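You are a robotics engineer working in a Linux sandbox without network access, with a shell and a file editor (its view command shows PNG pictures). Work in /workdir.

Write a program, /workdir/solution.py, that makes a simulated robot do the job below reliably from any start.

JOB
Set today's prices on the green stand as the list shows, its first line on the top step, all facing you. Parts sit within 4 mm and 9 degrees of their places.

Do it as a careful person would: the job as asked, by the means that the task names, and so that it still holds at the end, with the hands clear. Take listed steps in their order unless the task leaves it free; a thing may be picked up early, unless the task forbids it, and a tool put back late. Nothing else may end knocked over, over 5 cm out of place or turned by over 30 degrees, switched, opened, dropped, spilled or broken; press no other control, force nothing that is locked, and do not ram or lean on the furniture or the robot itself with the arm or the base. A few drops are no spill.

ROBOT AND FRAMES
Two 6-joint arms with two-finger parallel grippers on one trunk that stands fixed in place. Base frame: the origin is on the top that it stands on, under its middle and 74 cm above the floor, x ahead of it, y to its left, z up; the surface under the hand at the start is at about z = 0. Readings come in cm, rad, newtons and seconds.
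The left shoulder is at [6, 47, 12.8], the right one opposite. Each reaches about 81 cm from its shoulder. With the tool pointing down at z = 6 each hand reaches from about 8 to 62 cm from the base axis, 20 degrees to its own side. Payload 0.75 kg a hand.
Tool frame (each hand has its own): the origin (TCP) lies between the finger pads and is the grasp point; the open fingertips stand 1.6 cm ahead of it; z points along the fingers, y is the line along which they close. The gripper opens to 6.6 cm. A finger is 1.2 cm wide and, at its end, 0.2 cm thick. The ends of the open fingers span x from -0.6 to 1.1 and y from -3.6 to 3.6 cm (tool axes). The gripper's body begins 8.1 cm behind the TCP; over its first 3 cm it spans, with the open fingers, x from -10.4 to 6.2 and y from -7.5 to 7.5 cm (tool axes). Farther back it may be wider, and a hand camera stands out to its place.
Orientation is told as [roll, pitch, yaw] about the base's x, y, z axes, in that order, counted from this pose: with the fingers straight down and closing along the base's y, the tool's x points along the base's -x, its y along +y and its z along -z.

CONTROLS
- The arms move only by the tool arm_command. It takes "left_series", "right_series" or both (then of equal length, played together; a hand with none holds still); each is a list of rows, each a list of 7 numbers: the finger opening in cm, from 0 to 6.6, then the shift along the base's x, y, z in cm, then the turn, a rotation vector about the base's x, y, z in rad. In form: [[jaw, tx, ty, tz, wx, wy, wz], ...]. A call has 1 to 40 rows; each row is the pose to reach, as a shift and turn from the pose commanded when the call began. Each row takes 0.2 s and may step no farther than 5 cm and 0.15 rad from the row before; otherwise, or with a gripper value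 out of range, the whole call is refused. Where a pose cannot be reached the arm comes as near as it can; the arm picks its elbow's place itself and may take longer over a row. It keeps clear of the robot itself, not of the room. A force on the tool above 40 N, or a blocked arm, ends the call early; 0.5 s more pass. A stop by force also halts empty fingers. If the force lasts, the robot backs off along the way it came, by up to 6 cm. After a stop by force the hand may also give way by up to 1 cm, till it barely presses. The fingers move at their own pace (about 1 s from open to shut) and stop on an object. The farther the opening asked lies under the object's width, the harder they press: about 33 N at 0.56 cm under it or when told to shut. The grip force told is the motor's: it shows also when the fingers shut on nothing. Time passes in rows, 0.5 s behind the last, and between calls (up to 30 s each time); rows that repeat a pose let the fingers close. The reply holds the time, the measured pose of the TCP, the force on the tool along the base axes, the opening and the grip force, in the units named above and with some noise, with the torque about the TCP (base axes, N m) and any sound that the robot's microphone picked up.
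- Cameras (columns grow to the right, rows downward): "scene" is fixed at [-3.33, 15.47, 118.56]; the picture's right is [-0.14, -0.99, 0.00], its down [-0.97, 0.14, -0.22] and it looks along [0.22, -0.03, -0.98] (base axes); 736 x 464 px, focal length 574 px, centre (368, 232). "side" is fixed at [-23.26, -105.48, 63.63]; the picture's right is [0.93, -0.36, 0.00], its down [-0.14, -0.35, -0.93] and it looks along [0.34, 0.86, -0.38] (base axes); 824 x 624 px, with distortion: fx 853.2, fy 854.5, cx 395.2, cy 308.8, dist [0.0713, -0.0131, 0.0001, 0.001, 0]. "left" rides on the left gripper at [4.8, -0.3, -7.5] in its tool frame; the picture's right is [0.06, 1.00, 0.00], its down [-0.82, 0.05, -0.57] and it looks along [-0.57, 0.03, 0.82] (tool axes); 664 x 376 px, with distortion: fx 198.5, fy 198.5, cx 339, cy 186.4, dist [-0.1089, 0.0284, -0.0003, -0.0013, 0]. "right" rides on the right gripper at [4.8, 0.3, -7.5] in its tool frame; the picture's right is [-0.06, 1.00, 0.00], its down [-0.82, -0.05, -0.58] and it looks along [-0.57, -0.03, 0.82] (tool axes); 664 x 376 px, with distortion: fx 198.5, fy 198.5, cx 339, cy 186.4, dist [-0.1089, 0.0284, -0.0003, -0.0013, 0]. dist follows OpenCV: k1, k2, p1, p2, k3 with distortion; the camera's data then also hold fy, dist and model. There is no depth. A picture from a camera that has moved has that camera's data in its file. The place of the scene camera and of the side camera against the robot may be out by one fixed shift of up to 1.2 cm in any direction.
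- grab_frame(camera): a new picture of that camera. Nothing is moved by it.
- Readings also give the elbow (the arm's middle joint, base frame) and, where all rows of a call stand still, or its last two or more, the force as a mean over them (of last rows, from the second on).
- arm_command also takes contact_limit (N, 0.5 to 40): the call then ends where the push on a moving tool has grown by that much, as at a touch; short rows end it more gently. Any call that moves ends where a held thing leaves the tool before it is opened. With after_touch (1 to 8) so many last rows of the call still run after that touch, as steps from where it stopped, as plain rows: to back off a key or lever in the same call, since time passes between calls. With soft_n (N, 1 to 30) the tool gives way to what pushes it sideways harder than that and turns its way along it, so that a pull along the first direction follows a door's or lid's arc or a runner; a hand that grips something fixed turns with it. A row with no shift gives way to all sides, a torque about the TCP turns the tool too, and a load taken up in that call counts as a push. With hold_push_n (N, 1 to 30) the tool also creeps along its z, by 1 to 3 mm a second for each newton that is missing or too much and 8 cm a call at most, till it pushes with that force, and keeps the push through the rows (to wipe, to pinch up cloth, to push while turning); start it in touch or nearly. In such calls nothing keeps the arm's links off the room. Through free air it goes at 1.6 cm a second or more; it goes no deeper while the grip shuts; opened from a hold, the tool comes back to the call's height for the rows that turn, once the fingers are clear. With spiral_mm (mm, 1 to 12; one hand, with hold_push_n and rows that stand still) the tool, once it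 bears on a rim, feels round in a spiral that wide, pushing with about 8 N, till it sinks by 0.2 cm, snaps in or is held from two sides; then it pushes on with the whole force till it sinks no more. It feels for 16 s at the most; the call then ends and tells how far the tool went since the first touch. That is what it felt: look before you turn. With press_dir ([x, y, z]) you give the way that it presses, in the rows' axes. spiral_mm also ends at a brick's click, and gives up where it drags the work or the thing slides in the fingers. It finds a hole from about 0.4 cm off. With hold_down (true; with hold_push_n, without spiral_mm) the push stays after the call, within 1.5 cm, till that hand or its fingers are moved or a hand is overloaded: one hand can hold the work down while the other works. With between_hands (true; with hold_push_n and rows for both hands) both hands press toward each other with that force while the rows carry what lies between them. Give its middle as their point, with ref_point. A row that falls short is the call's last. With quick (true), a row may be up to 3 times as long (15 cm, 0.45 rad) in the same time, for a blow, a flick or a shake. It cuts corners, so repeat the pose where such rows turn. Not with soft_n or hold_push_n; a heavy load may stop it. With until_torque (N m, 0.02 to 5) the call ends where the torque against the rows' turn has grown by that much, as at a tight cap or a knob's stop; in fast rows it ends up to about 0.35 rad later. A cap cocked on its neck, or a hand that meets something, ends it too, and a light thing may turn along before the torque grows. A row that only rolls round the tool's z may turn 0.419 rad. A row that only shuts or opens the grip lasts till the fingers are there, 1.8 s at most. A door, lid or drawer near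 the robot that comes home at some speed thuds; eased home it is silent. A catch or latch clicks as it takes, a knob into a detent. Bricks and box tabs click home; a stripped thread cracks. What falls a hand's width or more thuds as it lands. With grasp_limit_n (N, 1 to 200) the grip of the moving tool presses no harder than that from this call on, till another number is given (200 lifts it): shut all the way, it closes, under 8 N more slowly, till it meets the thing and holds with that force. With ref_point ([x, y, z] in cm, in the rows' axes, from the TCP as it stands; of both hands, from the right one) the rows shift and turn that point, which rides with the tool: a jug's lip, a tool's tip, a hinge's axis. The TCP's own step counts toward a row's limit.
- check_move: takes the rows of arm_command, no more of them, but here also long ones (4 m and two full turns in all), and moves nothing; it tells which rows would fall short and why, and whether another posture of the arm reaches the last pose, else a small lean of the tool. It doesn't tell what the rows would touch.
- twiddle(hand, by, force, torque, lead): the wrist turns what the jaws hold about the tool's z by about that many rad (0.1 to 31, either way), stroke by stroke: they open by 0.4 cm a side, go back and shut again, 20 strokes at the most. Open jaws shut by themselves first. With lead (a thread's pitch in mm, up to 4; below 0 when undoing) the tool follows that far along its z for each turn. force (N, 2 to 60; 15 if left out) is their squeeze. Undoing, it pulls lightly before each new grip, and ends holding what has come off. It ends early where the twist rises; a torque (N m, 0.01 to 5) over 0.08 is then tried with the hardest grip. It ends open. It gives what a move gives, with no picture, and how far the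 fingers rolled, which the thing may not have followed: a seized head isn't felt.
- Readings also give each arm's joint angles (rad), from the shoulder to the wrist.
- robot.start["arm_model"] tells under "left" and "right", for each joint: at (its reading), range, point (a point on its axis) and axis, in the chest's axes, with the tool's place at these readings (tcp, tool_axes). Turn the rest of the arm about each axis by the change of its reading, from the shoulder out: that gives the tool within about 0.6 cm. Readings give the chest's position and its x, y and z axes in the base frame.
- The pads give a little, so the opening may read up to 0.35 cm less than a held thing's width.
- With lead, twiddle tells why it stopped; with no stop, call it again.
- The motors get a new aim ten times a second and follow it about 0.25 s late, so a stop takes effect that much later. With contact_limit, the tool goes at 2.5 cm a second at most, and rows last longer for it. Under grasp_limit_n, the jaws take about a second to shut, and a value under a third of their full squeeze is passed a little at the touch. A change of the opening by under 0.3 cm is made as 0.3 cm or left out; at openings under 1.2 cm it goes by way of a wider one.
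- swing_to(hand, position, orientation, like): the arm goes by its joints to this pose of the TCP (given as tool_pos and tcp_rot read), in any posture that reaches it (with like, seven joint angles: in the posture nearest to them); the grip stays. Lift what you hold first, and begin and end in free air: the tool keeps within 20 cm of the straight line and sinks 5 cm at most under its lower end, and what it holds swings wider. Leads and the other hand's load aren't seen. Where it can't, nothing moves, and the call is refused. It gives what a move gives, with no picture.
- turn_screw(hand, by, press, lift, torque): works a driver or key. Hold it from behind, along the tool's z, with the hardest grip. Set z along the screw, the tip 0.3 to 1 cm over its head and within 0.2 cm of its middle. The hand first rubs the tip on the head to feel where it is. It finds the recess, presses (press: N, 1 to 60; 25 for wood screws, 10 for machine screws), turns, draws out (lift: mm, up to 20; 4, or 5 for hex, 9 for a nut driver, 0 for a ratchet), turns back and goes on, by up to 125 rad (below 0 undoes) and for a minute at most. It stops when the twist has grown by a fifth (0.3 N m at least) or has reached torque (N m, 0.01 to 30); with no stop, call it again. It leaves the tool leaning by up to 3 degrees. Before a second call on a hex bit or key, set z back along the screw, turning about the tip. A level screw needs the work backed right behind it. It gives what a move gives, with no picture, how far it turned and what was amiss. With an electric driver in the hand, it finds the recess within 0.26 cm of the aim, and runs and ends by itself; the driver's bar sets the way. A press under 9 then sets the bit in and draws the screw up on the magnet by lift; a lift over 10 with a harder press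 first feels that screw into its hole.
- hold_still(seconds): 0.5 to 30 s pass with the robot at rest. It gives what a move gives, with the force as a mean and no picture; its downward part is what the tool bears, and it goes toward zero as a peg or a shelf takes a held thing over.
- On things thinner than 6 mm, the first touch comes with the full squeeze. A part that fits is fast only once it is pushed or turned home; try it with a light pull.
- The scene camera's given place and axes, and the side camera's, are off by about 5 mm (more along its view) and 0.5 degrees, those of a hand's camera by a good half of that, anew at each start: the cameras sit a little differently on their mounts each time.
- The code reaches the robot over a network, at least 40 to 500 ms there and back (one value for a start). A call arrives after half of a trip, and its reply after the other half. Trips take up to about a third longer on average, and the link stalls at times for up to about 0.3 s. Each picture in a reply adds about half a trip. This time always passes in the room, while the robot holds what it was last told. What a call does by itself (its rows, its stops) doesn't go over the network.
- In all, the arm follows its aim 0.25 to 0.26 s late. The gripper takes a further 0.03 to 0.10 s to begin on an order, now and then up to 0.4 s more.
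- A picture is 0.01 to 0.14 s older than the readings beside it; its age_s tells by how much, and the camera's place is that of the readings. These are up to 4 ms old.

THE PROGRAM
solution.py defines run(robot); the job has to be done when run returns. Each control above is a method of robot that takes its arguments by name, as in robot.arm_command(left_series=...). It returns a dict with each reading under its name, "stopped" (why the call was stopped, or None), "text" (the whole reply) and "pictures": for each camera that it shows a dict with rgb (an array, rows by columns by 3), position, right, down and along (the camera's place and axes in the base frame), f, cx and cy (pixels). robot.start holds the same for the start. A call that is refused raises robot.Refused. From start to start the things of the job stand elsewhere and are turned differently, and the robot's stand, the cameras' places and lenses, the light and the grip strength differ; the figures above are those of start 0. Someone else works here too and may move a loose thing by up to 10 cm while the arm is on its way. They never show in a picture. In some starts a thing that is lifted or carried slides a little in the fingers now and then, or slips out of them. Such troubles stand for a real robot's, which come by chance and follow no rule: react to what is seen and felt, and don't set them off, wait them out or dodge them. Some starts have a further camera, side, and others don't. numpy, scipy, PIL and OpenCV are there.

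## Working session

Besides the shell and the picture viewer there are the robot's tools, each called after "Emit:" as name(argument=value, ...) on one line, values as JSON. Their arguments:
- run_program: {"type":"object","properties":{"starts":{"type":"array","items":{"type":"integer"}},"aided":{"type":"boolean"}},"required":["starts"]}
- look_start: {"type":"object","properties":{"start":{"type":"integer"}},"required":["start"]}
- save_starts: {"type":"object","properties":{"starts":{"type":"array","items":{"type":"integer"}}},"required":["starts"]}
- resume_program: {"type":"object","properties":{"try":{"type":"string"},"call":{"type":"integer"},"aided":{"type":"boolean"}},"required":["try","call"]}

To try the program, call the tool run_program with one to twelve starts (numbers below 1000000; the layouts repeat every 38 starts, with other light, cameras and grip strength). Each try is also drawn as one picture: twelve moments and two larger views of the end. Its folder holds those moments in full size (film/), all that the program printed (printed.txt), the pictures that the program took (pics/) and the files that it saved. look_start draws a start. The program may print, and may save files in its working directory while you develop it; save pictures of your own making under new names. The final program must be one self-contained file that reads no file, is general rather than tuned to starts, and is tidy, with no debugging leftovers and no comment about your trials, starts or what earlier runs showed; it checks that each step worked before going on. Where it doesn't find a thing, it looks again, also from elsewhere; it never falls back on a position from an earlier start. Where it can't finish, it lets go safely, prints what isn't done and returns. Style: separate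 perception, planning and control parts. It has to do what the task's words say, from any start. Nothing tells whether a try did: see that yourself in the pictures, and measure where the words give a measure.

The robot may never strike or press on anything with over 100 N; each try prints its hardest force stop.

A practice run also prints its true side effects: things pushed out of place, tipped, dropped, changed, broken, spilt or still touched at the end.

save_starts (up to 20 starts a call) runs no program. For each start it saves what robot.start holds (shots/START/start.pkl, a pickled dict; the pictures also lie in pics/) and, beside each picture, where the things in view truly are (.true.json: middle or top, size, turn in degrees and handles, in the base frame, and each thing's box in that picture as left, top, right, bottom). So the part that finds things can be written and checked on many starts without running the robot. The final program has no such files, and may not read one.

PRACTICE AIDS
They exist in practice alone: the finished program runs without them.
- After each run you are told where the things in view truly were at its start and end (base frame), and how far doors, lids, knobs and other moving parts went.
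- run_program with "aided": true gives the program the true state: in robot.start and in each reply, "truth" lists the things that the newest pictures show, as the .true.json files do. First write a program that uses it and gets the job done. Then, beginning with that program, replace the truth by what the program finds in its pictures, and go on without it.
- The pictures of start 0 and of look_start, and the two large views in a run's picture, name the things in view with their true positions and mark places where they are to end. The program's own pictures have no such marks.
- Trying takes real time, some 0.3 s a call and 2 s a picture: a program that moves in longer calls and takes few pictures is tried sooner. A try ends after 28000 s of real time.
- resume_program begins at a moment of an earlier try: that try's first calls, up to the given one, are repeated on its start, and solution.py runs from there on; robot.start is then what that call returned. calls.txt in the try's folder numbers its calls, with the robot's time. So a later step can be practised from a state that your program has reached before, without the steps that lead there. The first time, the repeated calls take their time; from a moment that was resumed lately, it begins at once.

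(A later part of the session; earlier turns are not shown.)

```bash
cd /workdir && cat src/c_fit.py src/d_piece.py
```

```text
# =============================================================================
# Perception: cameras, and fitting a model's edges to a picture
# =============================================================================

def tint(colours):
    """Colours on a scale where a change of hue counts more than one of brightness."""
    logs = np.log(np.asarray(colours, np.float32) + 15)
    return logs - 0.65 / 3 * (logs[..., :1] + logs[..., 1:2] + logs[..., 2:])


class View:
    """A picture with its lens and the camera pose that the robot reports."""

    def __init__(self, picture):
        self.rgb = np.asarray(picture["rgb"], np.float32)
        self.height, self.width = self.rgb.shape[:2]
        self.focal = np.array([picture["f"], picture.get("fy", picture["f"])], float)
        self.centre = np.array([picture["cx"], picture["cy"]], float)
        self.dist = np.array(picture.get("dist", np.zeros(5)), float)
        axes = np.column_stack([picture["right"], picture["down"], picture["along"]])
        self.pose = pose(picture["position"], turn(turn_vector(axes)))
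        self.hidden = np.zeros((self.height, self.width), np.uint8)

    def straightened(self):
        """The same view through a lens without distortion."""
        lens = np.array([[self.focal[0], 0, self.centre[0]], [0, self.focal[1], self.centre[1]], [0, 0, 1]])
        view = copy.copy(self)
        view.rgb, view.dist = cv2.undistort(self.rgb, lens, self.dist), np.zeros(5)
        return view

    def project(self, points):
        """Pixels of points given in the camera's frame."""
        depth = np.maximum(points[..., 2], 0.3)
        x, y = points[..., 0] / depth, points[..., 1] / depth
        k1, k2, p1, p2, k3 = self.dist
        r2 = np.minimum(x * x + y * y, 4.0)
        gain = 1 + r2 * (k1 + r2 * (k2 + r2 * k3))
        u = x * gain + 2 * p1 * x * y + p2 * (r2 + 2 * x * x)
        v = y * gain + 2 * p2 * x * y + p1 * (r2 + 2 * y * y)
        return np.stack([u, v], -1) * self.focal + self.centre

    def rays(self, pixels):
        """Directions (z = 1) through pixels, in the camera's frame."""
        pixels = np.asarray(pixels, float)
        rays = np.ones(pixels.shape[:-1] + (3,))
        rays[..., :2] = (pixels - self.centre) / self.focal
        for _ in range(8):
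            rays[..., :2] += 0.9 * (pixels - self.project(rays)) / self.focal
        return rays

    def covers(self, pixels, margin):
        return np.all((pixels > margin) & (pixels < np.array([self.width, self.height]) - 1 - margin), axis=-1)

    def shows(self, pixels, margin=3):
        columns = np.clip(pixels[..., 0], 0, self.width - 1).astype(int)
        rows = np.clip(pixels[..., 1], 0, self.height - 1).astype(int)
        return self.covers(pixels, margin) & (self.hidden[rows, columns] == 0)

    def colours(self, pixels, image=None):
        """Colours at a two-dimensional array of pixels."""
        grid = np.clip(pixels, -1e4, 1e4).astype(np.float32)
        return cv2.remap(self.rgb if image is None else image, grid, None, cv2.INTER_LINEAR,
                         borderMode=cv2.BORDER_REPLICATE)

    def median_colour(self, points):
        """The colour at points given in the camera's frame; None if too few are in sight."""
        pixels = self.project(points)
        pixels = pixels[self.shows(pixels)]
        return np.median(self.colours(pixels[None])[0], axis=0) if len(pixels) >= 8 else None

    def hide(self, points, margin):
        """Leave out what lies behind the convex body with these corners (camera frame)."""
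        share = np.linspace(0, 1, 5)[:, None, None, None]
        dense = (points[None, :, None] * share + points[None, None, :] * (1 - share)).reshape(-1, 3)
        hull = cv2.convexHull(np.clip(self.project(dense), -3000, 3000).astype(np.int32))
        cv2.fillConvexPoly(self.hidden, hull, 1)
        cv2.polylines(self.hidden, [hull], True, 1, 2 * margin + 1)


class Model:
    """Coloured boxes in one frame: (low corner, high corner, top colour, side colour, trust)."""

    def __init__(self, boxes, spacing=0.4):
        self.low, self.high, self.top, self.side, self.trust = (
            np.array(column, float) for column in zip(*boxes))
        shares, tangents, owners = [], [], []
        for index, size in enumerate(self.high - self.low):
            if self.trust[index] == 0:
                continue
            flat = size[2] < 0.1
            for axis, a, b in itertools.product(range(3), (0, 1), (0, 1)):
                if flat and (axis == 2 or b == 0):
                    continue
                count = max(2, int(round(size[axis] / spacing)))
                margin = min(0.18 / size[axis], 0.4)
                share = np.tile(np.insert([float(a), float(b)], axis, 0.0), (count, 1))
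                share[:, axis] = np.linspace(margin, 1 - margin, count)
                shares.append(share)
                tangents.append(np.tile(np.eye(3)[axis], (count, 1)))
                owners.append(np.full(count, index))
        self.shares, self.tangents, self.owners = map(np.concatenate, (shares, tangents, owners))
        self.points = self.low[self.owners] + self.shares * (self.high - self.low)[self.owners]

    def cast(self, origin, directions):
        """Distance to the first box on each ray (inf for none), its colour and its index."""
        scales = 1 / np.where(np.abs(directions) < 1e-9, 1e-9, directions).astype(np.float32)
        entry, leave = -np.inf, np.inf
        for scale, low, high in zip(scales.T, np.float32(self.low - origin).T, np.float32(self.high - origin).T):
            a, b = np.outer(scale, low), np.outer(scale, high)
            crossing = np.minimum(a, b)
            entry, leave = np.maximum(entry, crossing), np.minimum(leave, np.maximum(a, b))
        entry[(entry > leave) | (entry < 0)] = np.inf
        ray, box = np.arange(len(directions)), entry.argmin(1)
        on_top = crossing[ray, box] == entry[ray, box]
        return entry[ray, box], np.where(on_top[:, None], self.top[box], self.side[box]), box

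    def edges(self, view, placed):
        """Indices of the edge points in sight, and the step of colour expected across each."""
        points = transform(placed, self.points)
        chosen = np.flatnonzero((points[:, 2] > 1) & view.shows(view.project(points)))
        eye = inverse(placed)[:3, 3]
        sight = self.points[chosen] - eye
        chosen = chosen[self.cast(eye, unit(sight))[0] > np.linalg.norm(sight, axis=1) - 0.06]
        pixels, normals = self.outline(view, placed, chosen)
        sides = []
        for offset in (-1.0, 1.0):
            rays = view.rays(pixels + offset * normals)
            distance, colour, _ = self.cast(eye, rays @ placed[:3, :3])
            sides.append(np.where(np.isinf(distance)[:, None], TABLE, colour))
        step = tint(sides[1]) - tint(sides[0])
        clear = np.linalg.norm(step, axis=1) > 0.24
        return chosen[clear], step[clear]

    def outline(self, view, placed, chosen):
        """Pixels of edge points and the edges' normals in the picture."""
        points = transform(placed, self.points[chosen])
        pixels = view.project(points)
        along = unit(view.project(points + 0.02 * self.tangents[chosen] @ placed[:3, :3].T) - pixels)
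        return pixels, along[:, ::-1] * [-1, 1]


class Fit:
    """A model's pose in the camera's frame, with how well the picture bears it out."""

    def __init__(self, placed, chosen=(), matched=()):
        self.placed = placed
        self.chosen, self.matched = np.asarray(chosen, int), np.asarray(matched, bool)
        self.count = int(self.matched.sum())
        self.share = self.count / max(len(self.chosen), 1)
        self.merit = self.count * self.share


def find_edges(view, pixels, normals, steps, reach):
    """Offsets along each normal of the three best steps of the expected colour, with their weights."""
    offsets = np.arange(-reach - 1.5, reach + 1.6, 0.5)
    line = pixels[:, None] + offsets[None, :, None] * normals[:, None]
    along = (normals[:, ::-1] * [-1, 1])[:, None]
    profile = sum(view.colours(line + side * along) for side in (-0.8, 0.0, 0.8)) / 3
    slope = np.linalg.norm(profile[:, 4:] + profile[:, 3:-1] - profile[:, 1:-3] - profile[:, :-4], axis=2)
    tints = tint(profile)
    change = tints[:, 6:] - tints[:, :-6]
    strength = np.einsum("nsc,nc->ns", change, unit(steps))
    before, here, after = slope[:, :-2], slope[:, 1:-1], slope[:, 2:]
    peak = (here > before) & (here >= after) & (here > 10)
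    strength = np.where(peak & (strength > np.maximum(0.55 * np.linalg.norm(change, axis=2), 0.06)), strength, 0)
    exact = offsets[3:-3] + 0.25 * (after - before) / np.maximum(2 * here - before - after, 1e-3)
    best = np.argsort(-strength, axis=1)[:, :3]
    strength = np.take_along_axis(strength, best, 1)
    weight = np.minimum(strength / 0.25, 1) * strength / (strength[:, :1] + 1e-6)
    return np.where(weight > 0, np.take_along_axis(exact, best, 1), 0), weight


def swing_candidates(view, model, placed, span, keep):
    """The turns of the camera, up to span pixels, that lay most model edges on picture edges."""
    chosen, steps = model.edges(view, placed)
    if len(chosen) < 10:
        return [placed]
    stride = max(1, len(chosen) // 250)
    chosen, steps = chosen[::stride], unit(steps[::stride])
    smooth = tint(cv2.GaussianBlur(view.rgb, (0, 0), 1.3))
    grid = np.arange(-span, span + 1, 2.0)
    shifts = np.stack(np.meshgrid(grid, grid), -1).reshape(-1, 2)
    middle = unit(transform(placed, model.points[chosen]).mean(0))
    found = []
    for roll in np.arange(-2, 3) * min(0.035, span / 500):
        rolled = pose(axes=turn(roll * middle)) @ placed
        pixels, normals = model.outline(view, rolled, chosen)
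        spots = pixels[:, None] + shifts
        change = (view.colours(spots + 1.5 * normals[:, None], smooth)
                  - view.colours(spots - 1.5 * normals[:, None], smooth))
        score = np.clip(np.einsum("nsc,nc->ns", change, steps), -0.05, 0.25).mean(0)
        table = score.reshape(len(grid), -1).astype(np.float32)
        for index in np.flatnonzero(table >= cv2.dilate(table, np.ones((5, 5)))):
            found.append((score[index], shifts[index], rolled))
    found.sort(key=lambda item: -item[0])
    taken, poses = [], []
    for _, shift, rolled in found:
        if len(poses) < keep and all(np.linalg.norm(shift - other) > 5 for other in taken):
            taken.append(shift)
            aim = unit(view.rays(view.project(middle) + shift))
            poses.append(pose(axes=turn(np.cross(middle, aim))) @ rolled)
    return poses


def refine(view, model, placed, prior, pivot, spread, reaches=(7, 4, 2.5)):
    """Move a model's pose till its edges lie on the picture's.

    The pose may leave the prior by about spread: three shifts of the model point pivot and
    three turns, in the model's axes.
    """
    stiffness = np.diag(1 / np.asarray(spread, float) ** 2)
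    about = pose(pivot)
    for reach in reaches:
        chosen, steps = model.edges(view, placed)
        if len(chosen) < 6:
            return Fit(placed)
        pixels, normals = model.outline(view, placed, chosen)
        offsets, weights = find_edges(view, pixels, normals, steps, reach)
        weights = weights * model.trust[model.owners[chosen], None]
        arms, index = model.points[chosen] - pivot, np.arange(len(chosen))
        for width in np.geomspace(0.7 * reach, max(0.2 * reach, 0.6), 5):
            points = transform(placed, model.points[chosen])
            now = view.project(points)
            gaps = offsets - np.sum((now - pixels) * normals, 1)[:, None]
            pulls = weights / (1 + (gaps / width) ** 2) ** 2
            best = pulls.argmax(1)
            gap, pull = gaps[index, best], pulls[index, best]
            slopes = np.stack([np.sum((view.project(points + 0.01 * axis) - now) * normals, 1) / 0.01
                               for axis in placed[:3, :3].T], 1)
            jacobian = np.hstack([slopes, np.cross(arms, slopes)])
            weighted = jacobian.T * pull / max(width, 0.8) ** 2
            away = difference(inverse(prior @ about) @ placed @ about, np.eye(4))
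            step = np.linalg.solve(weighted @ jacobian + stiffness, weighted @ gap - stiffness @ away)
            placed = placed @ about @ pose(step[:3], turn(step[3:])) @ inverse(about)
    return Fit(placed, chosen, (np.abs(gap) < 0.9) & (pull > 0))


def fit_model(view, model, prior, pivot, spread, span):
    """The best fit of a model that lies up to span pixels from where it is expected."""
    starts = [prior] + swing_candidates(view, model, prior, span, keep=3)
    fits = [refine(view, model, start, prior, pivot, spread) for start in starts]
    return max(fits, key=lambda fit: fit.merit)


def search_model(view, model, prior, pivot, spread, span):
    """The best fit of a model that may also stand so far off that one of its steps could pass for the next."""
    priors = [prior @ pose([x, y, 0]) for x, y in itertools.product((-3, 0, 3), repeat=2)]
    best = max((fit_model(view, model, each, pivot, spread, span) for each in priors), key=lambda fit: fit.merit)
    return fit_model(view, model, best.placed, pivot, spread, 8)



# =============================================================================
# Perception: one piece, seen edge-on by the hand that is at it
# =============================================================================

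def rim_breaks(view, placed, rim):
    """Where the colour changes along a line on a piece's rim: the points, how strongly, and if it only brightens."""
    dense = np.vstack([np.linspace(first, last, 60, endpoint=False) for first, last in zip(rim, rim[1:])])
    lengths = np.r_[0, np.cumsum(np.linalg.norm(np.diff(view.project(transform(placed, dense)), axis=0), axis=1))]
    even = np.stack([np.interp(np.arange(0, lengths[-1] + 4, 0.5), lengths, column) for column in dense.T], 1)
    pixels = view.project(transform(placed, even[:, None] + np.outer(np.linspace(-0.12, 0.12, 5), [1, 0, 0])))
    profile = gaussian_filter1d(view.colours(pixels).mean(1), 1.2, axis=0)
    slope = np.linalg.norm(np.gradient(profile, axis=0), axis=1)
    peaks = np.flatnonzero((slope >= maximum_filter1d(slope, 9)) & view.covers(pixels[:, 2], 1))
    peaks = peaks[(peaks >= 8) & (peaks < len(slope) - 8)]
    sharp, broad = (tint(profile[peaks + reach]) - tint(profile[peaks - reach]) for reach in (4, 8))
    strength = np.minimum(np.linalg.norm(sharp, axis=1), np.linalg.norm(2 * sharp - broad, axis=1))
    brightens = unit(sharp) @ unit(np.ones(3)) > 0.9
    keep = np.sort(np.argsort(-strength)[:min(10, np.sum(strength > 0.035))])
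    return even[peaks[keep]], strength[keep], brightens[keep]


class Slide:
    """How far a piece has shifted (y, z) and turned in its own plane, searched for on a grid.

    The evidence is where the colour breaks along the piece's rim: at the foot and the top of the
    camera's end, whose y has the sign near, and at the top of the other end. A break between these
    speaks against a pose, unless it may be the end of the hand's shadow.
    """

    GRID = np.stack(np.meshgrid(np.arange(-15, 16) * 0.04, np.arange(-36, 21) * 0.05, np.arange(-17, 18) * 0.015,
                                indexing="ij"), -1)
    PIVOT = np.array([0, 0, 4.2])

    def __init__(self, piece, placed, near, pinch=0.0):
        self.first, self.near, self.pinch, self.step = placed, near, pinch, np.zeros(3)
        self.eye = inverse(placed)[:3, 3]
        end = near * piece.width / 2
        self.rim = np.array([[0, end, 0], [0, end, 2.2], [0, end, PIECE_HEIGHT], [0, -end, PIECE_HEIGHT]])
        arms = (self.rim - self.PIVOT) @ [0, 1, 1j]
        moved = arms * np.exp(1j * self.GRID[..., 2:]) + (self.GRID @ [1, 1j, 0])[..., None] + 1j * self.PIVOT[2]
        self.bearings = self.bearing(moved.real, moved.imag)

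    def bearing(self, y, z):
        return self.near * np.arctan2(self.eye[1] - y, self.eye[2] - z)

    def placed(self):
        """The piece's likely pose in the camera's frame."""
        return self.first @ pose(self.PIVOT + [0, *self.step[:2]], turn([self.step[2], 0, 0])) @ pose(-self.PIVOT)

    def odds(self, end_play, loose):
        """Between two pictures a loose piece mostly stays, now and then sags, and seldom is knocked askew."""
        events = ((1.0, [0, 0, 0], [0.05 + end_play / 2, 0.04, 0.006]),
                  (0.05 * loose, [0, -0.35, 0.04 * self.pinch], [0.07, 0.3, 0.01 + 0.03 * abs(self.pinch)]),
                  (0.0025 * loose, [0, 0, 0], [0.25, 0.5, 0.14]))
        return sum(weight * np.exp(-0.5 * np.sum(((self.GRID - self.step - change) / spread) ** 2, -1))
                   for weight, change, spread in events)

    def observe(self, view, foot_seen, end_play=0.0, loose=True):
        """Follow the piece into a new picture. Gives the number of corners that show where they should."""
        beyond, placed = np.array([0, 2.5 * self.near, 0]), self.placed()
        breaks, strength, brightens = rim_breaks(view, placed, [self.rim[0] + beyond, *self.rim, self.rim[-1] - beyond])
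        _, y, z = transform(inverse(self.first) @ placed, breaks).T
        scale = np.arange(-0.5, 1.6, 0.001)
        pixels = (scale[:, None] - self.bearing(y, z)) * view.focal[1]
        support = np.log1p(np.exp(-0.5 * (pixels / 1.2) ** 2) @ (60 * np.minimum(strength / 0.2, 1) ** 3))
        passed = (pixels > 0) @ np.clip(strength - 0.1, 0, np.where(brightens, 0.05, 1))
        corners = np.interp(self.bearings[..., [0, 2, 3] if foot_seen else [2, 3]], scale, support)
        corners[..., -1] *= (self.bearings[..., 3] - self.bearings[..., 2]) * view.focal[1] > 4
        amiss = np.interp(self.bearings[..., 2:] - 0.025, scale, passed)
        amiss -= np.interp(self.bearings[..., [0 if foot_seen else 1, 2]] + 0.025, scale, passed)
        odds = self.odds(end_play, loose) * np.exp(corners.sum(-1) - np.clip(15 * amiss, 0, 3).sum(-1))
        best = self.GRID.reshape(-1, 3)[odds.argmax()]
        odds *= np.all(np.abs(self.GRID - best) < [0.1, 0.12, 0.02], axis=-1)
        self.step = np.tensordot(odds, self.GRID, 3) / odds.sum()
        return int(np.sum(np.tensordot(odds, corners, 3) > odds.sum()))


def pinched(hold):
    """A piece's pose in the tool once the pads have centred it and pressed it flat between them."""
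    normal = [0, np.sign(hold[1, 0]), 0]
    axes = turn(np.cross(hold[:3, 0], normal)) @ hold[:3, :3]
    return pose(transform(hold, Slide.PIVOT) * [1, 0, 1], axes) @ pose(-Slide.PIVOT)


def foot_in_sight(view, slide, fixture):
    """Whether the foot of a piece's near end shows, with no other piece or decimal point to blend with."""
    to_fixture = inverse(fixture.pose) @ view.pose
    eye, model = to_fixture[:3, 3], fixture.model()
    sight = transform(to_fixture @ slide.placed(), slide.rim[0] + [[0, 0, 0], [0, 0.5 * slide.near, 0]]) - eye
    distance, _, box = model.cast(eye, unit(sight))
    on_piece = np.isfinite(distance) & np.isclose((model.high - model.low)[box, 0], PIECE_THICKNESS)
    beyond_end = slide.near * (inverse(slide.placed())[1, 3] - slide.rim[0, 1]) > 1
    return beyond_end and distance[0] > np.linalg.norm(sight[0]) and not on_piece.any()


def shows_rim(view, placed, piece):
    """Whether a piece's colour shows where its top is at this pose in the camera's frame."""
    colour = view.median_colour(transform(placed, piece.top()))
    return colour is not None and np.linalg.norm(chroma(colour) - chroma(piece.colour)) < 0.4


def card_sits(view, slot, card, near):
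    """Whether a view from over a slot shows both top corners of a card where they are when it is seated."""
    for lean in (0.0, -0.035, 0.035, -0.07, 0.07):
        placed = inverse(view.pose) @ slot.seat() @ pose(axes=turn([0, lean, 0]))
        if not shows_rim(view, placed, card):
            continue
        slide = Slide(card, placed, near)
        corners = slide.observe(view, False, SLOT_END_PLAY)
        dev("stands", lean=lean, corners=corners, step=slide.step)  # DEV
        if corners == 2 and np.all(np.abs(slide.step) < [0.35, 0.35, 0.07]):
            return True
    return False
```

```bash
cd /workdir && cat src/d_stray.py src/z_dev.py; sed -n 1,90p src/e_read.py
```

```text
# =============================================================================
# Perception: a piece that has fallen, searched for in several views at once
# =============================================================================

SIDES = np.array([[0, 1, 0], [0, 0, 1], [0, -1, 0], [0, 0, -1]])
BLURS = (4.0, 2.2, 1.4, 0.9)
RESTING_WAYS = ((0.12, 0.0, 0.02), (0.8, 0.0, 0.35), (1.2, 1.25, 0.2), (1.2, -1.25, 0.2))
GUESSES = 1000


class Evidence:
    """What one view holds of a fallen piece: edges that nothing known explains, and its colour."""

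    def __init__(self, view, fixtures, piece):
        self.view, self.eye = view, view.pose[:3, 3]
        smooth = cv2.GaussianBlur(view.rgb, (0, 0), 0.9)
        across, down = (cv2.Sobel(tint(smooth), -1, *order) for order in ((1, 0), (0, 1)))
        edges = cv2.Canny(np.int16(1000 * across), np.int16(1000 * down), 55, 110, L2gradient=True) / 255
        known = np.zeros(edges.shape, np.uint8)
        pixels = np.stack(np.meshgrid(np.arange(0, view.width, 2), np.arange(0, view.height, 2)), -1) + 0.5
        rays, depth = unit(view.rays(pixels.reshape(-1, 2))), np.inf
        for fixture in fixtures:
            placed, model = inverse(view.pose) @ fixture.pose, fixture.model(0.08)
            for pixel in model.outline(view, placed, model.edges(view, placed)[0])[0]:
                cv2.circle(known, np.int32(pixel + 0.5).tolist(), 1, 1, -1)
            depth = np.minimum(depth, model.cast(inverse(placed)[:3, 3], rays @ placed[:3, :3])[0])
        self.depth = depth.reshape(pixels.shape[:2])
        doubled = np.angle(np.sum((across + 1j * down) ** 2, 2))
        edges = np.dstack([np.cos(doubled), np.sin(doubled)]) * (edges * (1 - 0.6 * known))[..., None]
        self.edges = {blur: 2.5 * blur * cv2.GaussianBlur(edges, (0, 0), blur) @ [1, 1j] for blur in BLURS}
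        bare = [fixture.colour if (seen := bare_colour(view, fixture)) is None else seen for fixture in fixtures]
        own, other = (np.min([np.linalg.norm(chroma(smooth) - chroma(colour), axis=2) for colour in colours], 0)
                      for colours in ((piece.colour, WHITE), bare))
        self.likeness = np.clip(3 * other / (own + other) - 0.7, 0, 1)

    def sample(self, image, points):
        """An image's values at points of the base frame, whether they are in sight, and their pixels."""
        local = np.float32(points - self.eye) @ np.float32(self.view.pose[:3, :3])
        pixels = self.view.project(local) + 0.5
        shown = self.view.shows(pixels)
        columns, rows = np.moveaxis(pixels.astype(int) * shown[..., None], -1, 0)
        shown &= np.linalg.norm(local, axis=-1) < self.depth[rows // 2, columns // 2] + 0.3
        return image[rows, columns], shown, pixels

    def weigh(self, size, centres, axes, rims, blur):
        """For boxes of this size: how much of their outline is matched, how much shows, and how alike they look."""
        eye = np.einsum("ni,nij->nj", self.eye - centres, axes)
        side_shows = np.sign(eye @ SIDES.T - np.abs(SIDES) @ size / 2)
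        faces = np.stack([side_shows ** 2, -side_shows]) * np.sign(eye[:, :1]) * size[0] / 2
        edges, shown, pixels = self.sample(self.edges[blur], rims + faces[..., None, None] * axes[:, None, None, :, 0])
        doubled = 2 * np.angle(np.gradient(pixels @ [1, 1j], axis=-1))
        matched = np.clip(-np.real(edges * np.exp(-1j * doubled)), -0.2, 0.8) * shown
        alike, inner_shown, _ = self.sample(self.likeness, 0.3 * centres[:, None] + 0.7 * rims[:, :, 0])
        return matched.mean((0, 2, 3)), shown.mean((0, 2, 3)), np.where(inner_shown, alike, 0.8).mean(1)


def ground(fixtures, points, slots=()):
    """The height of the table, the step or, for the slots given, the slot's floor under each point."""
    heights = np.zeros(points.shape[:-1])
    for fixture in fixtures:
        x, y, _ = np.moveaxis(transform(inverse(fixture.pose), points), -1, 0)
        levels = [(low, high, high[2]) for low, high, *_ in fixture.steps]
        levels += [(*slot.opening()[:2], slot.floor[2]) for slot in fixture.slots if slot in slots]
        for low, high, height in levels:
            heights[(x > low[0]) & (x < high[0]) & (y > low[1]) & (y < high[1])] = height
    return heights


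def rim_points(size, centres, axes, shares):
    """Points along the four sides of boxes, at these shares of the way from each side's middle to its end."""
    rim = (SIDES[:, None] + np.cross(SIDES, [1, 0, 0])[:, None] * shares[:, None]) * size / 2
    return centres[:, None, None] + np.einsum("nij,skj->nski", axes, rim)


def empty_slots(fixtures, spot):
    """The empty slots, those nearest to a spot first."""
    return sorted((slot for fixture in fixtures for slot in fixture.slots if slot.piece is None),
                  key=lambda slot: np.linalg.norm(slot.seat()[:2, 3] - spot[:2]))


class Search:
    """Rates poses of a piece by several views and improves them. The piece may reach into the slots given."""

    def __init__(self, views, fixtures, piece, slots=()):
        self.fixtures, self.slots, self.size = fixtures, slots, piece.high - piece.low
        self.evidence = [Evidence(view, fixtures, piece) for view in views]
        self.neighbours = [other for slot in slots for other in slot.fixture.slots
                           if other.piece and other.row == slot.row and abs(other.column - slot.column) == 1]
        self.dice = np.random.default_rng(0)

    def gap(self, centres, axes):
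        """How far the piece would have to sink from each of these poses till it rests."""
        points = rim_points(self.size, centres, axes, np.linspace(-1, 1, 6, endpoint=False))
        heights = points[..., 2] - ground(self.fixtures, points, self.slots)
        return heights.min((1, 2)) - np.abs(axes[:, 2, 0]) * PIECE_THICKNESS / 2

    def doubt(self, centres, axes):
        """What speaks against these poses: that the piece floats or has sunk in."""
        return 0.1 * np.clip(np.abs(self.gap(centres, axes)) - 0.2, 0, 1.5)

    def overlap(self, rims):
        """The share of each rim's points that would lie inside a neighbouring piece."""
        apart = [np.abs(transform(inverse(slot.seat()), rims) - MIDDLE) - [0, slot.width / 2, PIECE_HEIGHT / 2]
                 for slot in self.neighbours]
        return sum(np.all(each < [0.6, -0.6, -0.3], -1).mean((1, 2)) for each in apart)

    def score(self, centres, axes, blur):
        rims = rim_points(self.size, centres, axes, np.linspace(-0.83, 0.83, 6))
        rims[..., 2] = np.maximum(rims[..., 2], ground(self.fixtures, rims))
        matched, shown, alike = np.mean([each.weigh(self.size, centres, axes, rims, blur) for each in self.evidence], 0)
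        return matched / np.maximum(shown, 0.5) + 0.3 * alike - self.doubt(centres, axes) - self.overlap(rims)

    def climb(self, centres, axes, stride, blur):
        """Try small changes to each pose and keep the best of each; the best poses come first."""
        steps = self.dice.normal(0, stride, (len(centres), 200 // len(centres), 6))
        steps[:, 0] = 0
        centres = (centres[:, None] + steps[..., :3]).reshape(-1, 3)
        axes = turn(steps[..., 3:].reshape(-1, 3) / 3) @ np.repeat(axes, steps.shape[1], 0)
        scores = self.score(centres, axes, blur).reshape(steps.shape[:2])
        best = (scores.argmax(1) + steps.shape[1] * np.arange(len(scores)))[np.argsort(-scores.max(1))]
        return centres[best], axes[best]

    def best_of(self, centres, axes, blurs):
        """Bring these guesses to rest and improve the best of them. Gives the best pose and its score."""
        centres[:, 2] -= self.gap(centres, axes)
        best = np.argsort(-self.score(centres, axes, blurs[0]))
        centres, axes = centres[best], axes[best]
        for blur, keep in zip(blurs, 2 ** np.arange(len(blurs), 0, -1)):
            for stride in np.geomspace(0.07, 0.02, 6) * blur:
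                centres, axes = self.climb(centres[:keep], axes[:keep], stride, blur)
        return pose(centres[0], axes[0]) @ pose(-MIDDLE), self.score(centres, axes, blurs[-1])[0]


class SlotSearch(Search):
    """Looks for a piece that has a corner in one of some empty slots: seated, cocked or over on its side."""

    def doubt(self, centres, axes):
        """Toppling also speaks against a pose, and so does a lowest corner that is in none of the slots."""
        toppling = np.maximum(-axes[:, 2, 2], 0) + np.maximum(0.92 - axes[:, 0, 0], 0)
        lowest = centres - np.einsum("nij,nj->ni", axes, np.sign(axes[:, 2]) * self.size * [0, 0.5, 0.5])
        beyond = [np.abs(transform(inverse(slot.seat()), lowest)) - [0.45, slot.width / 2 + 0.4, 0.7]
                  for slot in self.slots]
        return super().doubt(centres, axes) + 3 * toppling + 0.3 * np.maximum(beyond, 0).sum(-1).min(0)

    def candidates(self):
        """For each slot and way to rest in it, the best pose and its score, with either end as the foot."""
        for slot, (shift, roll, sway) in itertools.product(self.slots, RESTING_WAYS):
            angles = self.dice.normal([roll, 0, 0], [sway, 0.12, 0.04], (GUESSES, 3))
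            axes = slot.seat()[:3, :3] @ turn(angles * [0, 1, 1]) @ turn(angles * [1, 0, 0])
            feet = self.dice.normal(slot.seat()[:3, 3], [0.15, shift, 0], (GUESSES, 3))
            found, score = self.best_of(feet + axes @ MIDDLE * [1, 0.3, 1], axes, BLURS[1:])
            yield from ((found, score), (found @ UPSIDE_DOWN, score))


def digit_support(views, piece, standing):
    """What the views read on a tile at this pose: its own digit speaks for the pose, another one against it."""
    readings = [read_tile(view, inverse(view.pose) @ standing) for view in views if piece.width == TILE_WIDTH]
    digits = {digit for digit, legibility in readings if legibility}
    return 0.1 if piece.digit in digits else -0.3 if digits else 0.0


def find_standing(views, fixtures, piece, spot):
    """The pose of a piece in one of the slots near a spot, borne out by its digit or its rim's colour; or None.

    The digit tells which end is the foot; failing that, it is the lower end or the one nearer to the spot.
    """
    rated = []
    for found, score in SlotSearch(views, fixtures, piece, empty_slots(fixtures, spot)[:3]).candidates():
        score += digit_support(views, piece, found)
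        score += 0.05 * np.mean([shows_rim(view, inverse(view.pose) @ found, piece) for view in views])
        rated.append((found, score + 0.02 * (found[2, 2] - np.linalg.norm(found[:2, 3] - spot[:2]))))
    found, score = max(rated, key=lambda candidate: candidate[1])
    dev("found", score=score, known=0, centre=transform(found, MIDDLE), turn=np.degrees(turn_vector(found[:3, :3])), found=found, spot=spot, piece=piece, near=empty_slots(fixtures, spot)[0].fixture.name, views=len(views), fixtures={f.name: (f.pose, [s.piece and (s.piece.width, s.piece.colour, s.trust) for s in f.slots]) for f in fixtures})  # DEV
    return found if score > 0.68 and found[2, 2] > -0.4 else None


def find_lying(views, fixtures, piece, spot):
    """The pose of a piece that lies near a spot, taken as face up, or None."""
    search, rated = Search(views, fixtures, piece), []
    for x, y in itertools.product((-4, 0, 4), repeat=2):
        angles = search.dice.normal(0, [0.1, 0.3, 9], (GUESSES, 3))
        axes = turn(angles * [1, 1, 0]) @ turn(angles * [0, 0, 1]) @ turn([0, np.pi / 2, 0])
        rated.append(search.best_of(search.dice.normal(spot + [x, y, 0], 1.5, (GUESSES, 3)), axes, BLURS))
    found, score = max(rated, key=lambda candidate: candidate[1])
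    dev("lying", score=score, scores=sorted(s for _, s in rated), centre=transform(found, MIDDLE), normal=-found[:3, 0], found=found, spot=spot, piece=piece, views=len(views), fixtures={f.name: (f.pose, [s.piece and (s.piece.width, s.piece.colour, s.trust) for s in f.slots]) for f in fixtures})  # DEV
    return found if score > 0.68 and found[2, 0] < -0.6 else None

import pickle as _pk, traceback as _tb, time as _tm
_LOG = []
def dev(kind, **data):
    for k, v in list(data.items()):
        if isinstance(v, Model): data[k] = {a: getattr(v, a) for a in ("low", "high", "top", "side", "trust") if hasattr(v, a)}
        elif isinstance(v, (Fit, Piece)): data[k] = {a: b for a, b in vars(v).items() if a != "obs"}
    _LOG.append((kind, data))
class _Proxy:
    def __init__(s, r): s.r = r; s.start = r.start; s.Refused = r.Refused
    def __getattr__(s, name):
        def call(**k):
            r = getattr(s.r, name)(**k)
            c = dict(r); c["pictures"] = {n: {a: b for a, b in p.items() if a != "rgb"} for n, p in r.get("pictures", {}).items()}
            _LOG.append((name, dict(args=k, reply=c))); return r
        return call
_run = run
def run(robot):
    t = _tm.process_time()
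    _LOG.append(("start", dict(reply={k: v for k, v in robot.start.items() if k != "pictures"})))
    try: _run(_Proxy(robot))
    except Exception: print(_tb.format_exc()[-900:])
    _pk.dump(_LOG, open("log.pkl", "wb")); print("cpu", round(_tm.process_time() - t))


# =============================================================================
# Perception: reading the list, the tiles and the cards
# =============================================================================

FONT = """
..+###+.. ..+##+... ..+###+.. ..+###+.. ....+##+. .#######. ..+####.. +#######+ ..#####.. ..+###+..
.+#####+. .+####... .###+###. .#######. ....###+. .#######. .+######. +#######+ .###+###. .###+##+.
.##+.+##. +#+###... .##+..##+ +##...##. ...+###+. .##...... .##+..#+. ......##. +##...##+ +##..+##.
+##...##+ ...+##... .++...##+ ......##+ ..+#++#+. .##...... .##...... .....##+. .##...##+ +##...##+
+##...##+ ...+##... .....+##. .....+##. ..##.+#+. +##+##+.. +##.+++.. ....+##.. .##+.+##. +##...##+
+##...##+ ...+##... .....##+. ...+###.. .+#+.+#+. +#######. +#######. ....##+.. ..#####.. +##+.+##+
+##...##+ ...+##... ....##+.. ...+###+. +#+..+#+. .++..+##+ +##+.+##+ ...+##... .###+###. .#######+
+##...##+ ...+##... ..+##+... ......##+ ##+..###. ......### +##...##+ ...##+... +##...##+ ..+++.##+
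+##...##+ ...+##... ..##+.... .++...##+ ######### ......##+ +##...##+ ..+##.... +##...##+ ......##.
.##+.+##. ...+##... .###..... +##...##+ +++++###+ +##...##+ .##+..##+ ..+##.... +##...##+ .+#..+##.
.+#####+. .++###++. +###++++. .#######. .....+##. .#######. .+##+###. ..###.... .#######. .######+.
..+###+.. +#######+ +#######+ ..+####.. .....+#+. ..####+.. ..+###+.. ..##+.... ..+####.. ..####+..
"""
GLYPHS = [cv2.resize(np.pad(np.float32([[".+#".index(mark) for mark in row] for row in glyph]), 1), None, fx=2, fy=2)
          for glyph in zip(*(line.split() for line in FONT.strip().splitlines()))]
GLYPH_GRID = np.stack(np.meshgrid(np.arange(-13.5, 14), np.arange(-16.5, 17)), -1) / 24
DIGIT_HEIGHT, DIGIT_MIDDLE, DIGIT_ADVANCE = 3.38, 3.8, 0.785
LEGIBLE, WELL_READ, CLEAR_LEAD = 0.78, 0.86, 0.04


def darkness(rgb, stroke):
    """How much darker than its ground each pixel is, for marks thinner than stroke pixels."""
    grey = rgb.mean(2) + 2
    return 1 - grey / cv2.blur(cv2.morphologyEx(grey, cv2.MORPH_CLOSE, np.ones((stroke, stroke))), (3, 3))


def read_digit(patch):
    """The digit in a patch sampled on GLYPH_GRID and how well it matches (0 when in doubt)."""
    scores = np.array([cv2.matchTemplate(patch, glyph, cv2.TM_CCOEFF_NORMED).max() for glyph in GLYPHS])
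    second, best = np.argsort(scores)[-2:]
    sure = scores[best] > max(LEGIBLE, scores[second] + CLEAR_LEAD)
    return int(best), float(scores[best]) * sure


def hue(colour):
    return float(cv2.cvtColor(np.float32([[colour]]), cv2.COLOR_RGB2HSV)[0, 0, 0])


def hue_gap(first, second):
    """How far apart two colours are on a wheel with one step each to red, orange, yellow, green and violet."""
    first, second = np.interp([hue(first), hue(second)], [0, 24, 50, 100, 290, 360], range(6))
    return abs((first - second + 2.5) % 5 - 2.5)


class Line:
    """One line of the list: its three digits, its picture's colour and where it lies in the view."""

    def __init__(self, digits, score, origin, axes):
        self.digits, self.score, self.origin, self.axes = digits, score, origin, axes
        self.colour = None


def price_shapes(marked):
    """Groups of three blobs that are spaced like the digits of 0.00 round a point."""
    _, labels, stats, centres = cv2.connectedComponentsWithStats(marked.astype(np.uint8), connectivity=4)
    areas, sizes = stats[:, 4], stats[:, 2:4].max(1)
    for point in np.flatnonzero((areas >= 2) & (areas < 150) & (sizes ** 2 <= 2.5 * areas)):
        apart = np.linalg.norm(centres - centres[point], axis=1)
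        near = np.flatnonzero((areas > max(3 * areas[point], 20)) & (sizes < 90) & (apart < 2.5 * sizes))
        for trio in itertools.permutations(near[np.argsort(apart[near])[:6]], 3):
            first, second, third, dot = centres[[*trio, point]] @ [1, 1j]
            if (abs((second - first) / (third - first) - 0.6) < 0.13
                    and abs((dot - first) / (third - first) - (0.3 + 0.19j)) < 0.15):
                yield [np.argwhere(labels == label)[:, ::-1] for label in trio]


def read_price(view, ink, blobs):
    """The line whose price these blobs spell, or None."""
    centres = np.array([blob.mean(0) for blob in blobs])
    for _ in range(3):
        along = unit(centres[2] - centres[0])
        frame = np.array([along, [-along[1], along[0]]])
        spans = np.array([[(blob @ frame.T).min(0), (blob @ frame.T).max(0)] for blob in blobs])
        centres = spans.mean(1) @ frame
    height = np.median(spans[:, 1, 1] - spans[:, 0, 1]) + 0.6
    right = (centres[2] - centres[0]) / (2.5 * DIGIT_ADVANCE)
    lines = []
    for slant in np.linspace(-0.6, 0.6, 11):
        axes = np.array([right, height * (frame[1] + slant * frame[0])])
        corners = centres[:, None] + np.array([[-0.4, -0.55], [0.4, -0.55], [-0.4, 0.55], [0.4, 0.55]]) @ axes
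        readings = (read_digit(view.colours(centre + GLYPH_GRID @ axes, ink)) for centre in centres)
        legible = list(itertools.takewhile(lambda reading: reading[1] > 0, readings))
        if len(legible) == 3 and view.shows(corners, 0).all():
```

```bash
cd /workdir && cmp solution.py final_v3.py && echo same && sed -n 90,193p src/e_read.py && cat src/d_find.py
```

```text
same
        if len(legible) == 3 and view.shows(corners, 0).all():
            digits, scores = zip(*legible)
            lines.append(Line(digits, sum(scores), centres[0], axes))
    return max(lines, key=lambda line: line.score, default=None)


def read_icon(view, line):
    """The colour of the first picture to the left of a line's price, against white paper; or None."""
    grid = np.stack(np.meshgrid(np.arange(0, -13, -0.05), np.arange(-0.9, 0.91, 0.05)), -1)
    strip = view.colours(line.origin + grid @ line.axes) * view.shows(line.origin + grid @ line.axes, 0)[..., None]
    paper = np.percentile(strip[:, :30].reshape(-1, 3), 80, axis=0)
    vivid = np.linalg.norm(chroma(strip) - chroma(paper), axis=2)
    coloured = (vivid > 0.55).astype(np.uint8)
    dot, disc = (cv2.getStructuringElement(cv2.MORPH_ELLIPSE, (size, size)) for size in (5, 7))
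    patches = cv2.morphologyEx(cv2.morphologyEx(coloured, cv2.MORPH_OPEN, dot), cv2.MORPH_CLOSE, disc, iterations=2)
    _, labels, stats, centres = cv2.connectedComponentsWithStats(patches)
    for label in 1 + np.argsort(centres[1:, 0]):
        blob = (labels == label).astype(np.uint8)
        if stats[label, 4] < 35 or abs(centres[label, 1] - len(strip) / 2) > 12:
            continue
        around = (cv2.dilate(blob, disc, iterations=2) > cv2.dilate(coloured, disc))
        if around.any() and np.mean(strip[around].mean(1) > 0.5 * paper.mean()) > 0.8:
            richest = (blob > 0) & (vivid >= np.median(vivid[blob > 0]))
            return np.median(strip[richest], axis=0) * np.array(PAPER) / paper
        return None


def read_lines(view):
    """The lines of the price list that a view shows, from first to last."""
    view = view.straightened()
    ink = darkness(view.rgb, 15)
    found = [read_price(view, ink, blobs) for level in (0.3, 0.45, 0.6) for blobs in price_shapes(ink > level)]
    lines = []
    for line in sorted(filter(None, found), key=lambda line: -line.score):
        if all(np.linalg.norm(line.origin - other.origin) > np.linalg.norm(other.axes[1]) for other in lines):
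            line.colour = read_icon(view, line)
            lines.append(line)
    dev("list", lines=str([(l.digits, round(float(l.score) / 3, 2), None if l.colour is None else round(hue(l.colour))) for l in lines]))  # DEV
    return sorted(lines, key=lambda line: line.origin @ lines[0].axes[1])


def read_lists(views):
    """Whole readings of the list, as the views give them. A picture that one view lacks may come from another."""
    lines, colours = [], {}
    for seen in map(read_lines, views):
        colours.update({line.digits: line.colour for line in seen if line.colour is not None})
        lines = seen if len(seen) == STEPS else lines
        for line in lines:
            if line.colour is None and sum(other.digits == line.digits for other in lines) == 1:
                line.colour = colours.get(line.digits)
        if lines and all(line.colour is not None for line in lines):
            yield lines


def read_tile(view, placed):
    """The digit on a tile at this pose in the camera's frame, and how well it matches."""
    across, down = np.moveaxis(GLYPH_GRID * DIGIT_HEIGHT, -1, 0)
    face = np.stack([np.full_like(across, -PIECE_THICKNESS / 2), -across, DIGIT_MIDDLE - down], -1)
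    pixels = view.project(transform(placed, face))
    facing = -unit(inverse(placed)[:3, 3] - [0, 0, DIGIT_MIDDLE])[0]
    if facing < 0.17 or view.shows(pixels, 0).mean() < 0.93:
        return None, 0.0
    return read_digit(darkness(view.colours(pixels), 11))


def tile_sits(view, slot, tile):
    """Whether a view from the front shows a tile's digit upright and where it is when the tile is seated."""
    digit, legibility = read_tile(view, inverse(view.pose) @ slot.seat())
    dev("sits", digit=digit, wanted=tile.digit, legibility=legibility)  # DEV
    return digit == tile.digit and legibility > WELL_READ


def bare_colour(view, fixture):
    """The colour that the tops of a fixture's steps have in a view."""
    placed = inverse(view.pose) @ fixture.pose
    spots = np.array([slot.mouth + [x, y, 0] for slot in fixture.slots for x in (-1.1, 1.1) for y in (-1.5, 0, 1.5)])
    eye = inverse(placed)[:3, 3]
    in_sight = fixture.model().cast(eye, unit(spots - eye))[0] > np.linalg.norm(spots - eye, axis=1) - 0.1
    return view.median_colour(transform(placed, spots[in_sight]))


def read_card(view, slot):
    """Note a card by its rim's colour, as seen from above. A slot is empty if its dark mouth and bare wood show."""
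    placed, top = inverse(view.pose) @ slot.seat(), Piece(CARD_WIDTH).top()
    eye = inverse(placed)[:3, 3] - [0, 0, PIECE_HEIGHT]
    rim, mouth = (view.median_colour(transform(placed, top - [0, 0, drop])) for drop in (0, PIECE_HEIGHT - slot.depth))
    wood = bare_colour(view, slot.fixture)
    if any(colour is None for colour in (rim, mouth, wood)) or abs(eye[0]) > 0.5 * eye[2]:
        return
    unlike_rack = np.linalg.norm(chroma(rim) - np.linspace(chroma(WHITE), chroma(wood), 10), axis=1).min()
    dev("rim", colour=rim, apart=float(unlike_rack), mouth=float(mouth.sum() / wood.sum()), row=slot.row, name=slot.fixture.name)  # DEV
    empty = unlike_rack < 0.25 and mouth.sum() < 0.95 * wood.sum()
    slot.note(None if empty else Piece(CARD_WIDTH, rim, legibility=1.0), trust=1.0)


def read_slot(view, slot):
    """Note what a view shows in a rack's slot, unless that was read better before."""
    known = slot.piece.legibility if slot.piece else 0.0
    if slot.width == TILE_WIDTH:
        digit, legibility = read_tile(view, inverse(view.pose) @ slot.seat())
        if legibility > known:
            slot.piece = Piece(TILE_WIDTH, digit=digit, legibility=legibility)
    elif not known:
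        read_card(view, slot)

# =============================================================================
# Perception: the fingers and the fixtures
# =============================================================================

FINGER_OUTLINE = (((1.313, 1.243, -1.0), (0.776, 0.18, 1.6), 14),
                  ((0.776, -0.015, 1.6), (-0.19, -0.015, 1.6), 6),
                  ((-0.19, -0.015, 1.6), (-1.825, 0.424, -3.0), 14))
FINGER_HULLS = (((0.78, 0, 1.6), (-0.2, 0, 1.6), (0.78, 0.2, 1.6), (1.8, 2.2, -3.2), (1.6, 0.35, -3.2),
                 (-1.8, 0.42, -3), (-2, 0.5, -7), (1.5, 0.5, -7), (-1.5, 2.6, -7)),
                ((2.6, 1.2, -3.6), (2.6, 2.9, -3.6), (2.6, 2.9, -5), (2, 5, -7), (2, 0.6, -7), (0, 4, -4)))


def finger_points(points, opening, sign):
    return (np.array(points, float) + [0, opening / 2, 0]) * [1, sign, 1]


class FingerOutline(Model):
    """The dark fingertips as the hand's own camera sees them, in the tool frame."""

    def __init__(self, opening):
        points, tangents = [], []
        for sign, (first, last, count) in itertools.product((-1, 1), FINGER_OUTLINE):
            first, last = finger_points([first, last], opening, sign)
            points.extend(first + np.linspace(0.12, 0.88, count)[:, None] * (last - first))
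            tangents.extend([sign * unit(last - first)] * count)
        self.points, self.tangents = np.array(points), np.array(tangents)
        self.owners, self.trust = np.zeros(len(points), int), np.ones(1)

    def edges(self, view, placed):
        return np.arange(len(self.points)), np.ones((len(self.points), 3))


def chroma(colours):
    """Two numbers for a colour that do not change with its brightness."""
    logs = np.log(np.asarray(colours, np.float32) + 8)
    return np.stack([logs[..., 0] - logs[..., 1], logs[..., 2] - logs[..., 1]], -1)


def find_fixture(view, fixture):
    """Search the table for a fixture by its colour, then by its edges: (pose, share of edges found)."""
    seen_from = inverse(view.pose)
    xs, ys = np.arange(8.0, 48.0), np.arange(*fixture.region)
    places = np.stack(np.meshgrid(xs, ys, [0.0], indexing="ij"), -1).reshape(-1, 3)
    table = view.project(transform(seen_from, places))
    table = table[view.shows(table)]
    if len(table) < 100:
        return None, 0.0
    cast = np.median(chroma(view.colours(table[None])[0]), 0) - chroma(TABLE)
    wanted = chroma(fixture.colour)
    tolerance = 0.6 * np.linalg.norm(wanted - chroma(TABLE))
    distance = np.linalg.norm(chroma(cv2.GaussianBlur(view.rgb, (0, 0), 1)) - cast - wanted, axis=2)
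    likeness = np.exp(-(distance / tolerance) ** 4).astype(np.float32)

    inner = np.array([(x, y, high[2]) for low, high, *_ in fixture.steps
                      for x in np.linspace(low[0] + 0.7, high[0] - 0.7, 3)
                      for y in np.linspace(low[1] + 0.7, high[1] - 0.7, 7)])
    half = inner.max(0) + [2.2, 2.2, 0]
    rim = np.array([(a * half[0], b * half[1], (a + 1) / 2 * half[2])
                    for a in np.linspace(-1, 1, 7) for b in np.linspace(-1, 1, 7) if max(abs(a), abs(b)) == 1])
    candidates = []
    for yaw in np.radians(np.arange(-30, 31, 6)):
        axes = turn([0, 0, yaw])
        pixels = view.project(transform(seen_from, places[:, None] + np.vstack([inner, rim]) @ axes.T))
        values = view.colours(pixels, likeness) * view.shows(pixels)
        score = values[:, :len(inner)].mean(1) - 0.7 * values[:, len(inner):].mean(1)
        grid = score.reshape(len(xs), len(ys))
        for index in np.flatnonzero((grid >= cv2.dilate(grid, np.ones((5, 5)))) & (grid > 0.12)):
            candidates.append((score[index], pose(places[index], axes)))
    candidates.sort(key=lambda item: -item[0])

    model, best, tried = fixture.model(), None, []
    for _, guess in candidates:
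        if len(tried) < 8 and all(np.linalg.norm(guess[:3, 3] - other) > 2.5 for other in tried):
            tried.append(guess[:3, 3])
            fit = fit_model(view, model, seen_from @ guess, np.zeros(3), [3, 3, 0.7, 0.02, 0.02, 0.15], 16)
            if best is None or fit.merit > best.merit:
                best = fit
    if best is None or best.count < 80:
        return None, 0.0
    found, eye = view.pose @ best.placed, view.pose[:3, 3]
    on_table = eye + (found[:3, 3] - eye) * eye[2] / (eye[2] - found[2, 3])
    return pose(on_table, turn([0, 0, turn_vector(found[:3, :3])[2]])), best.share
```

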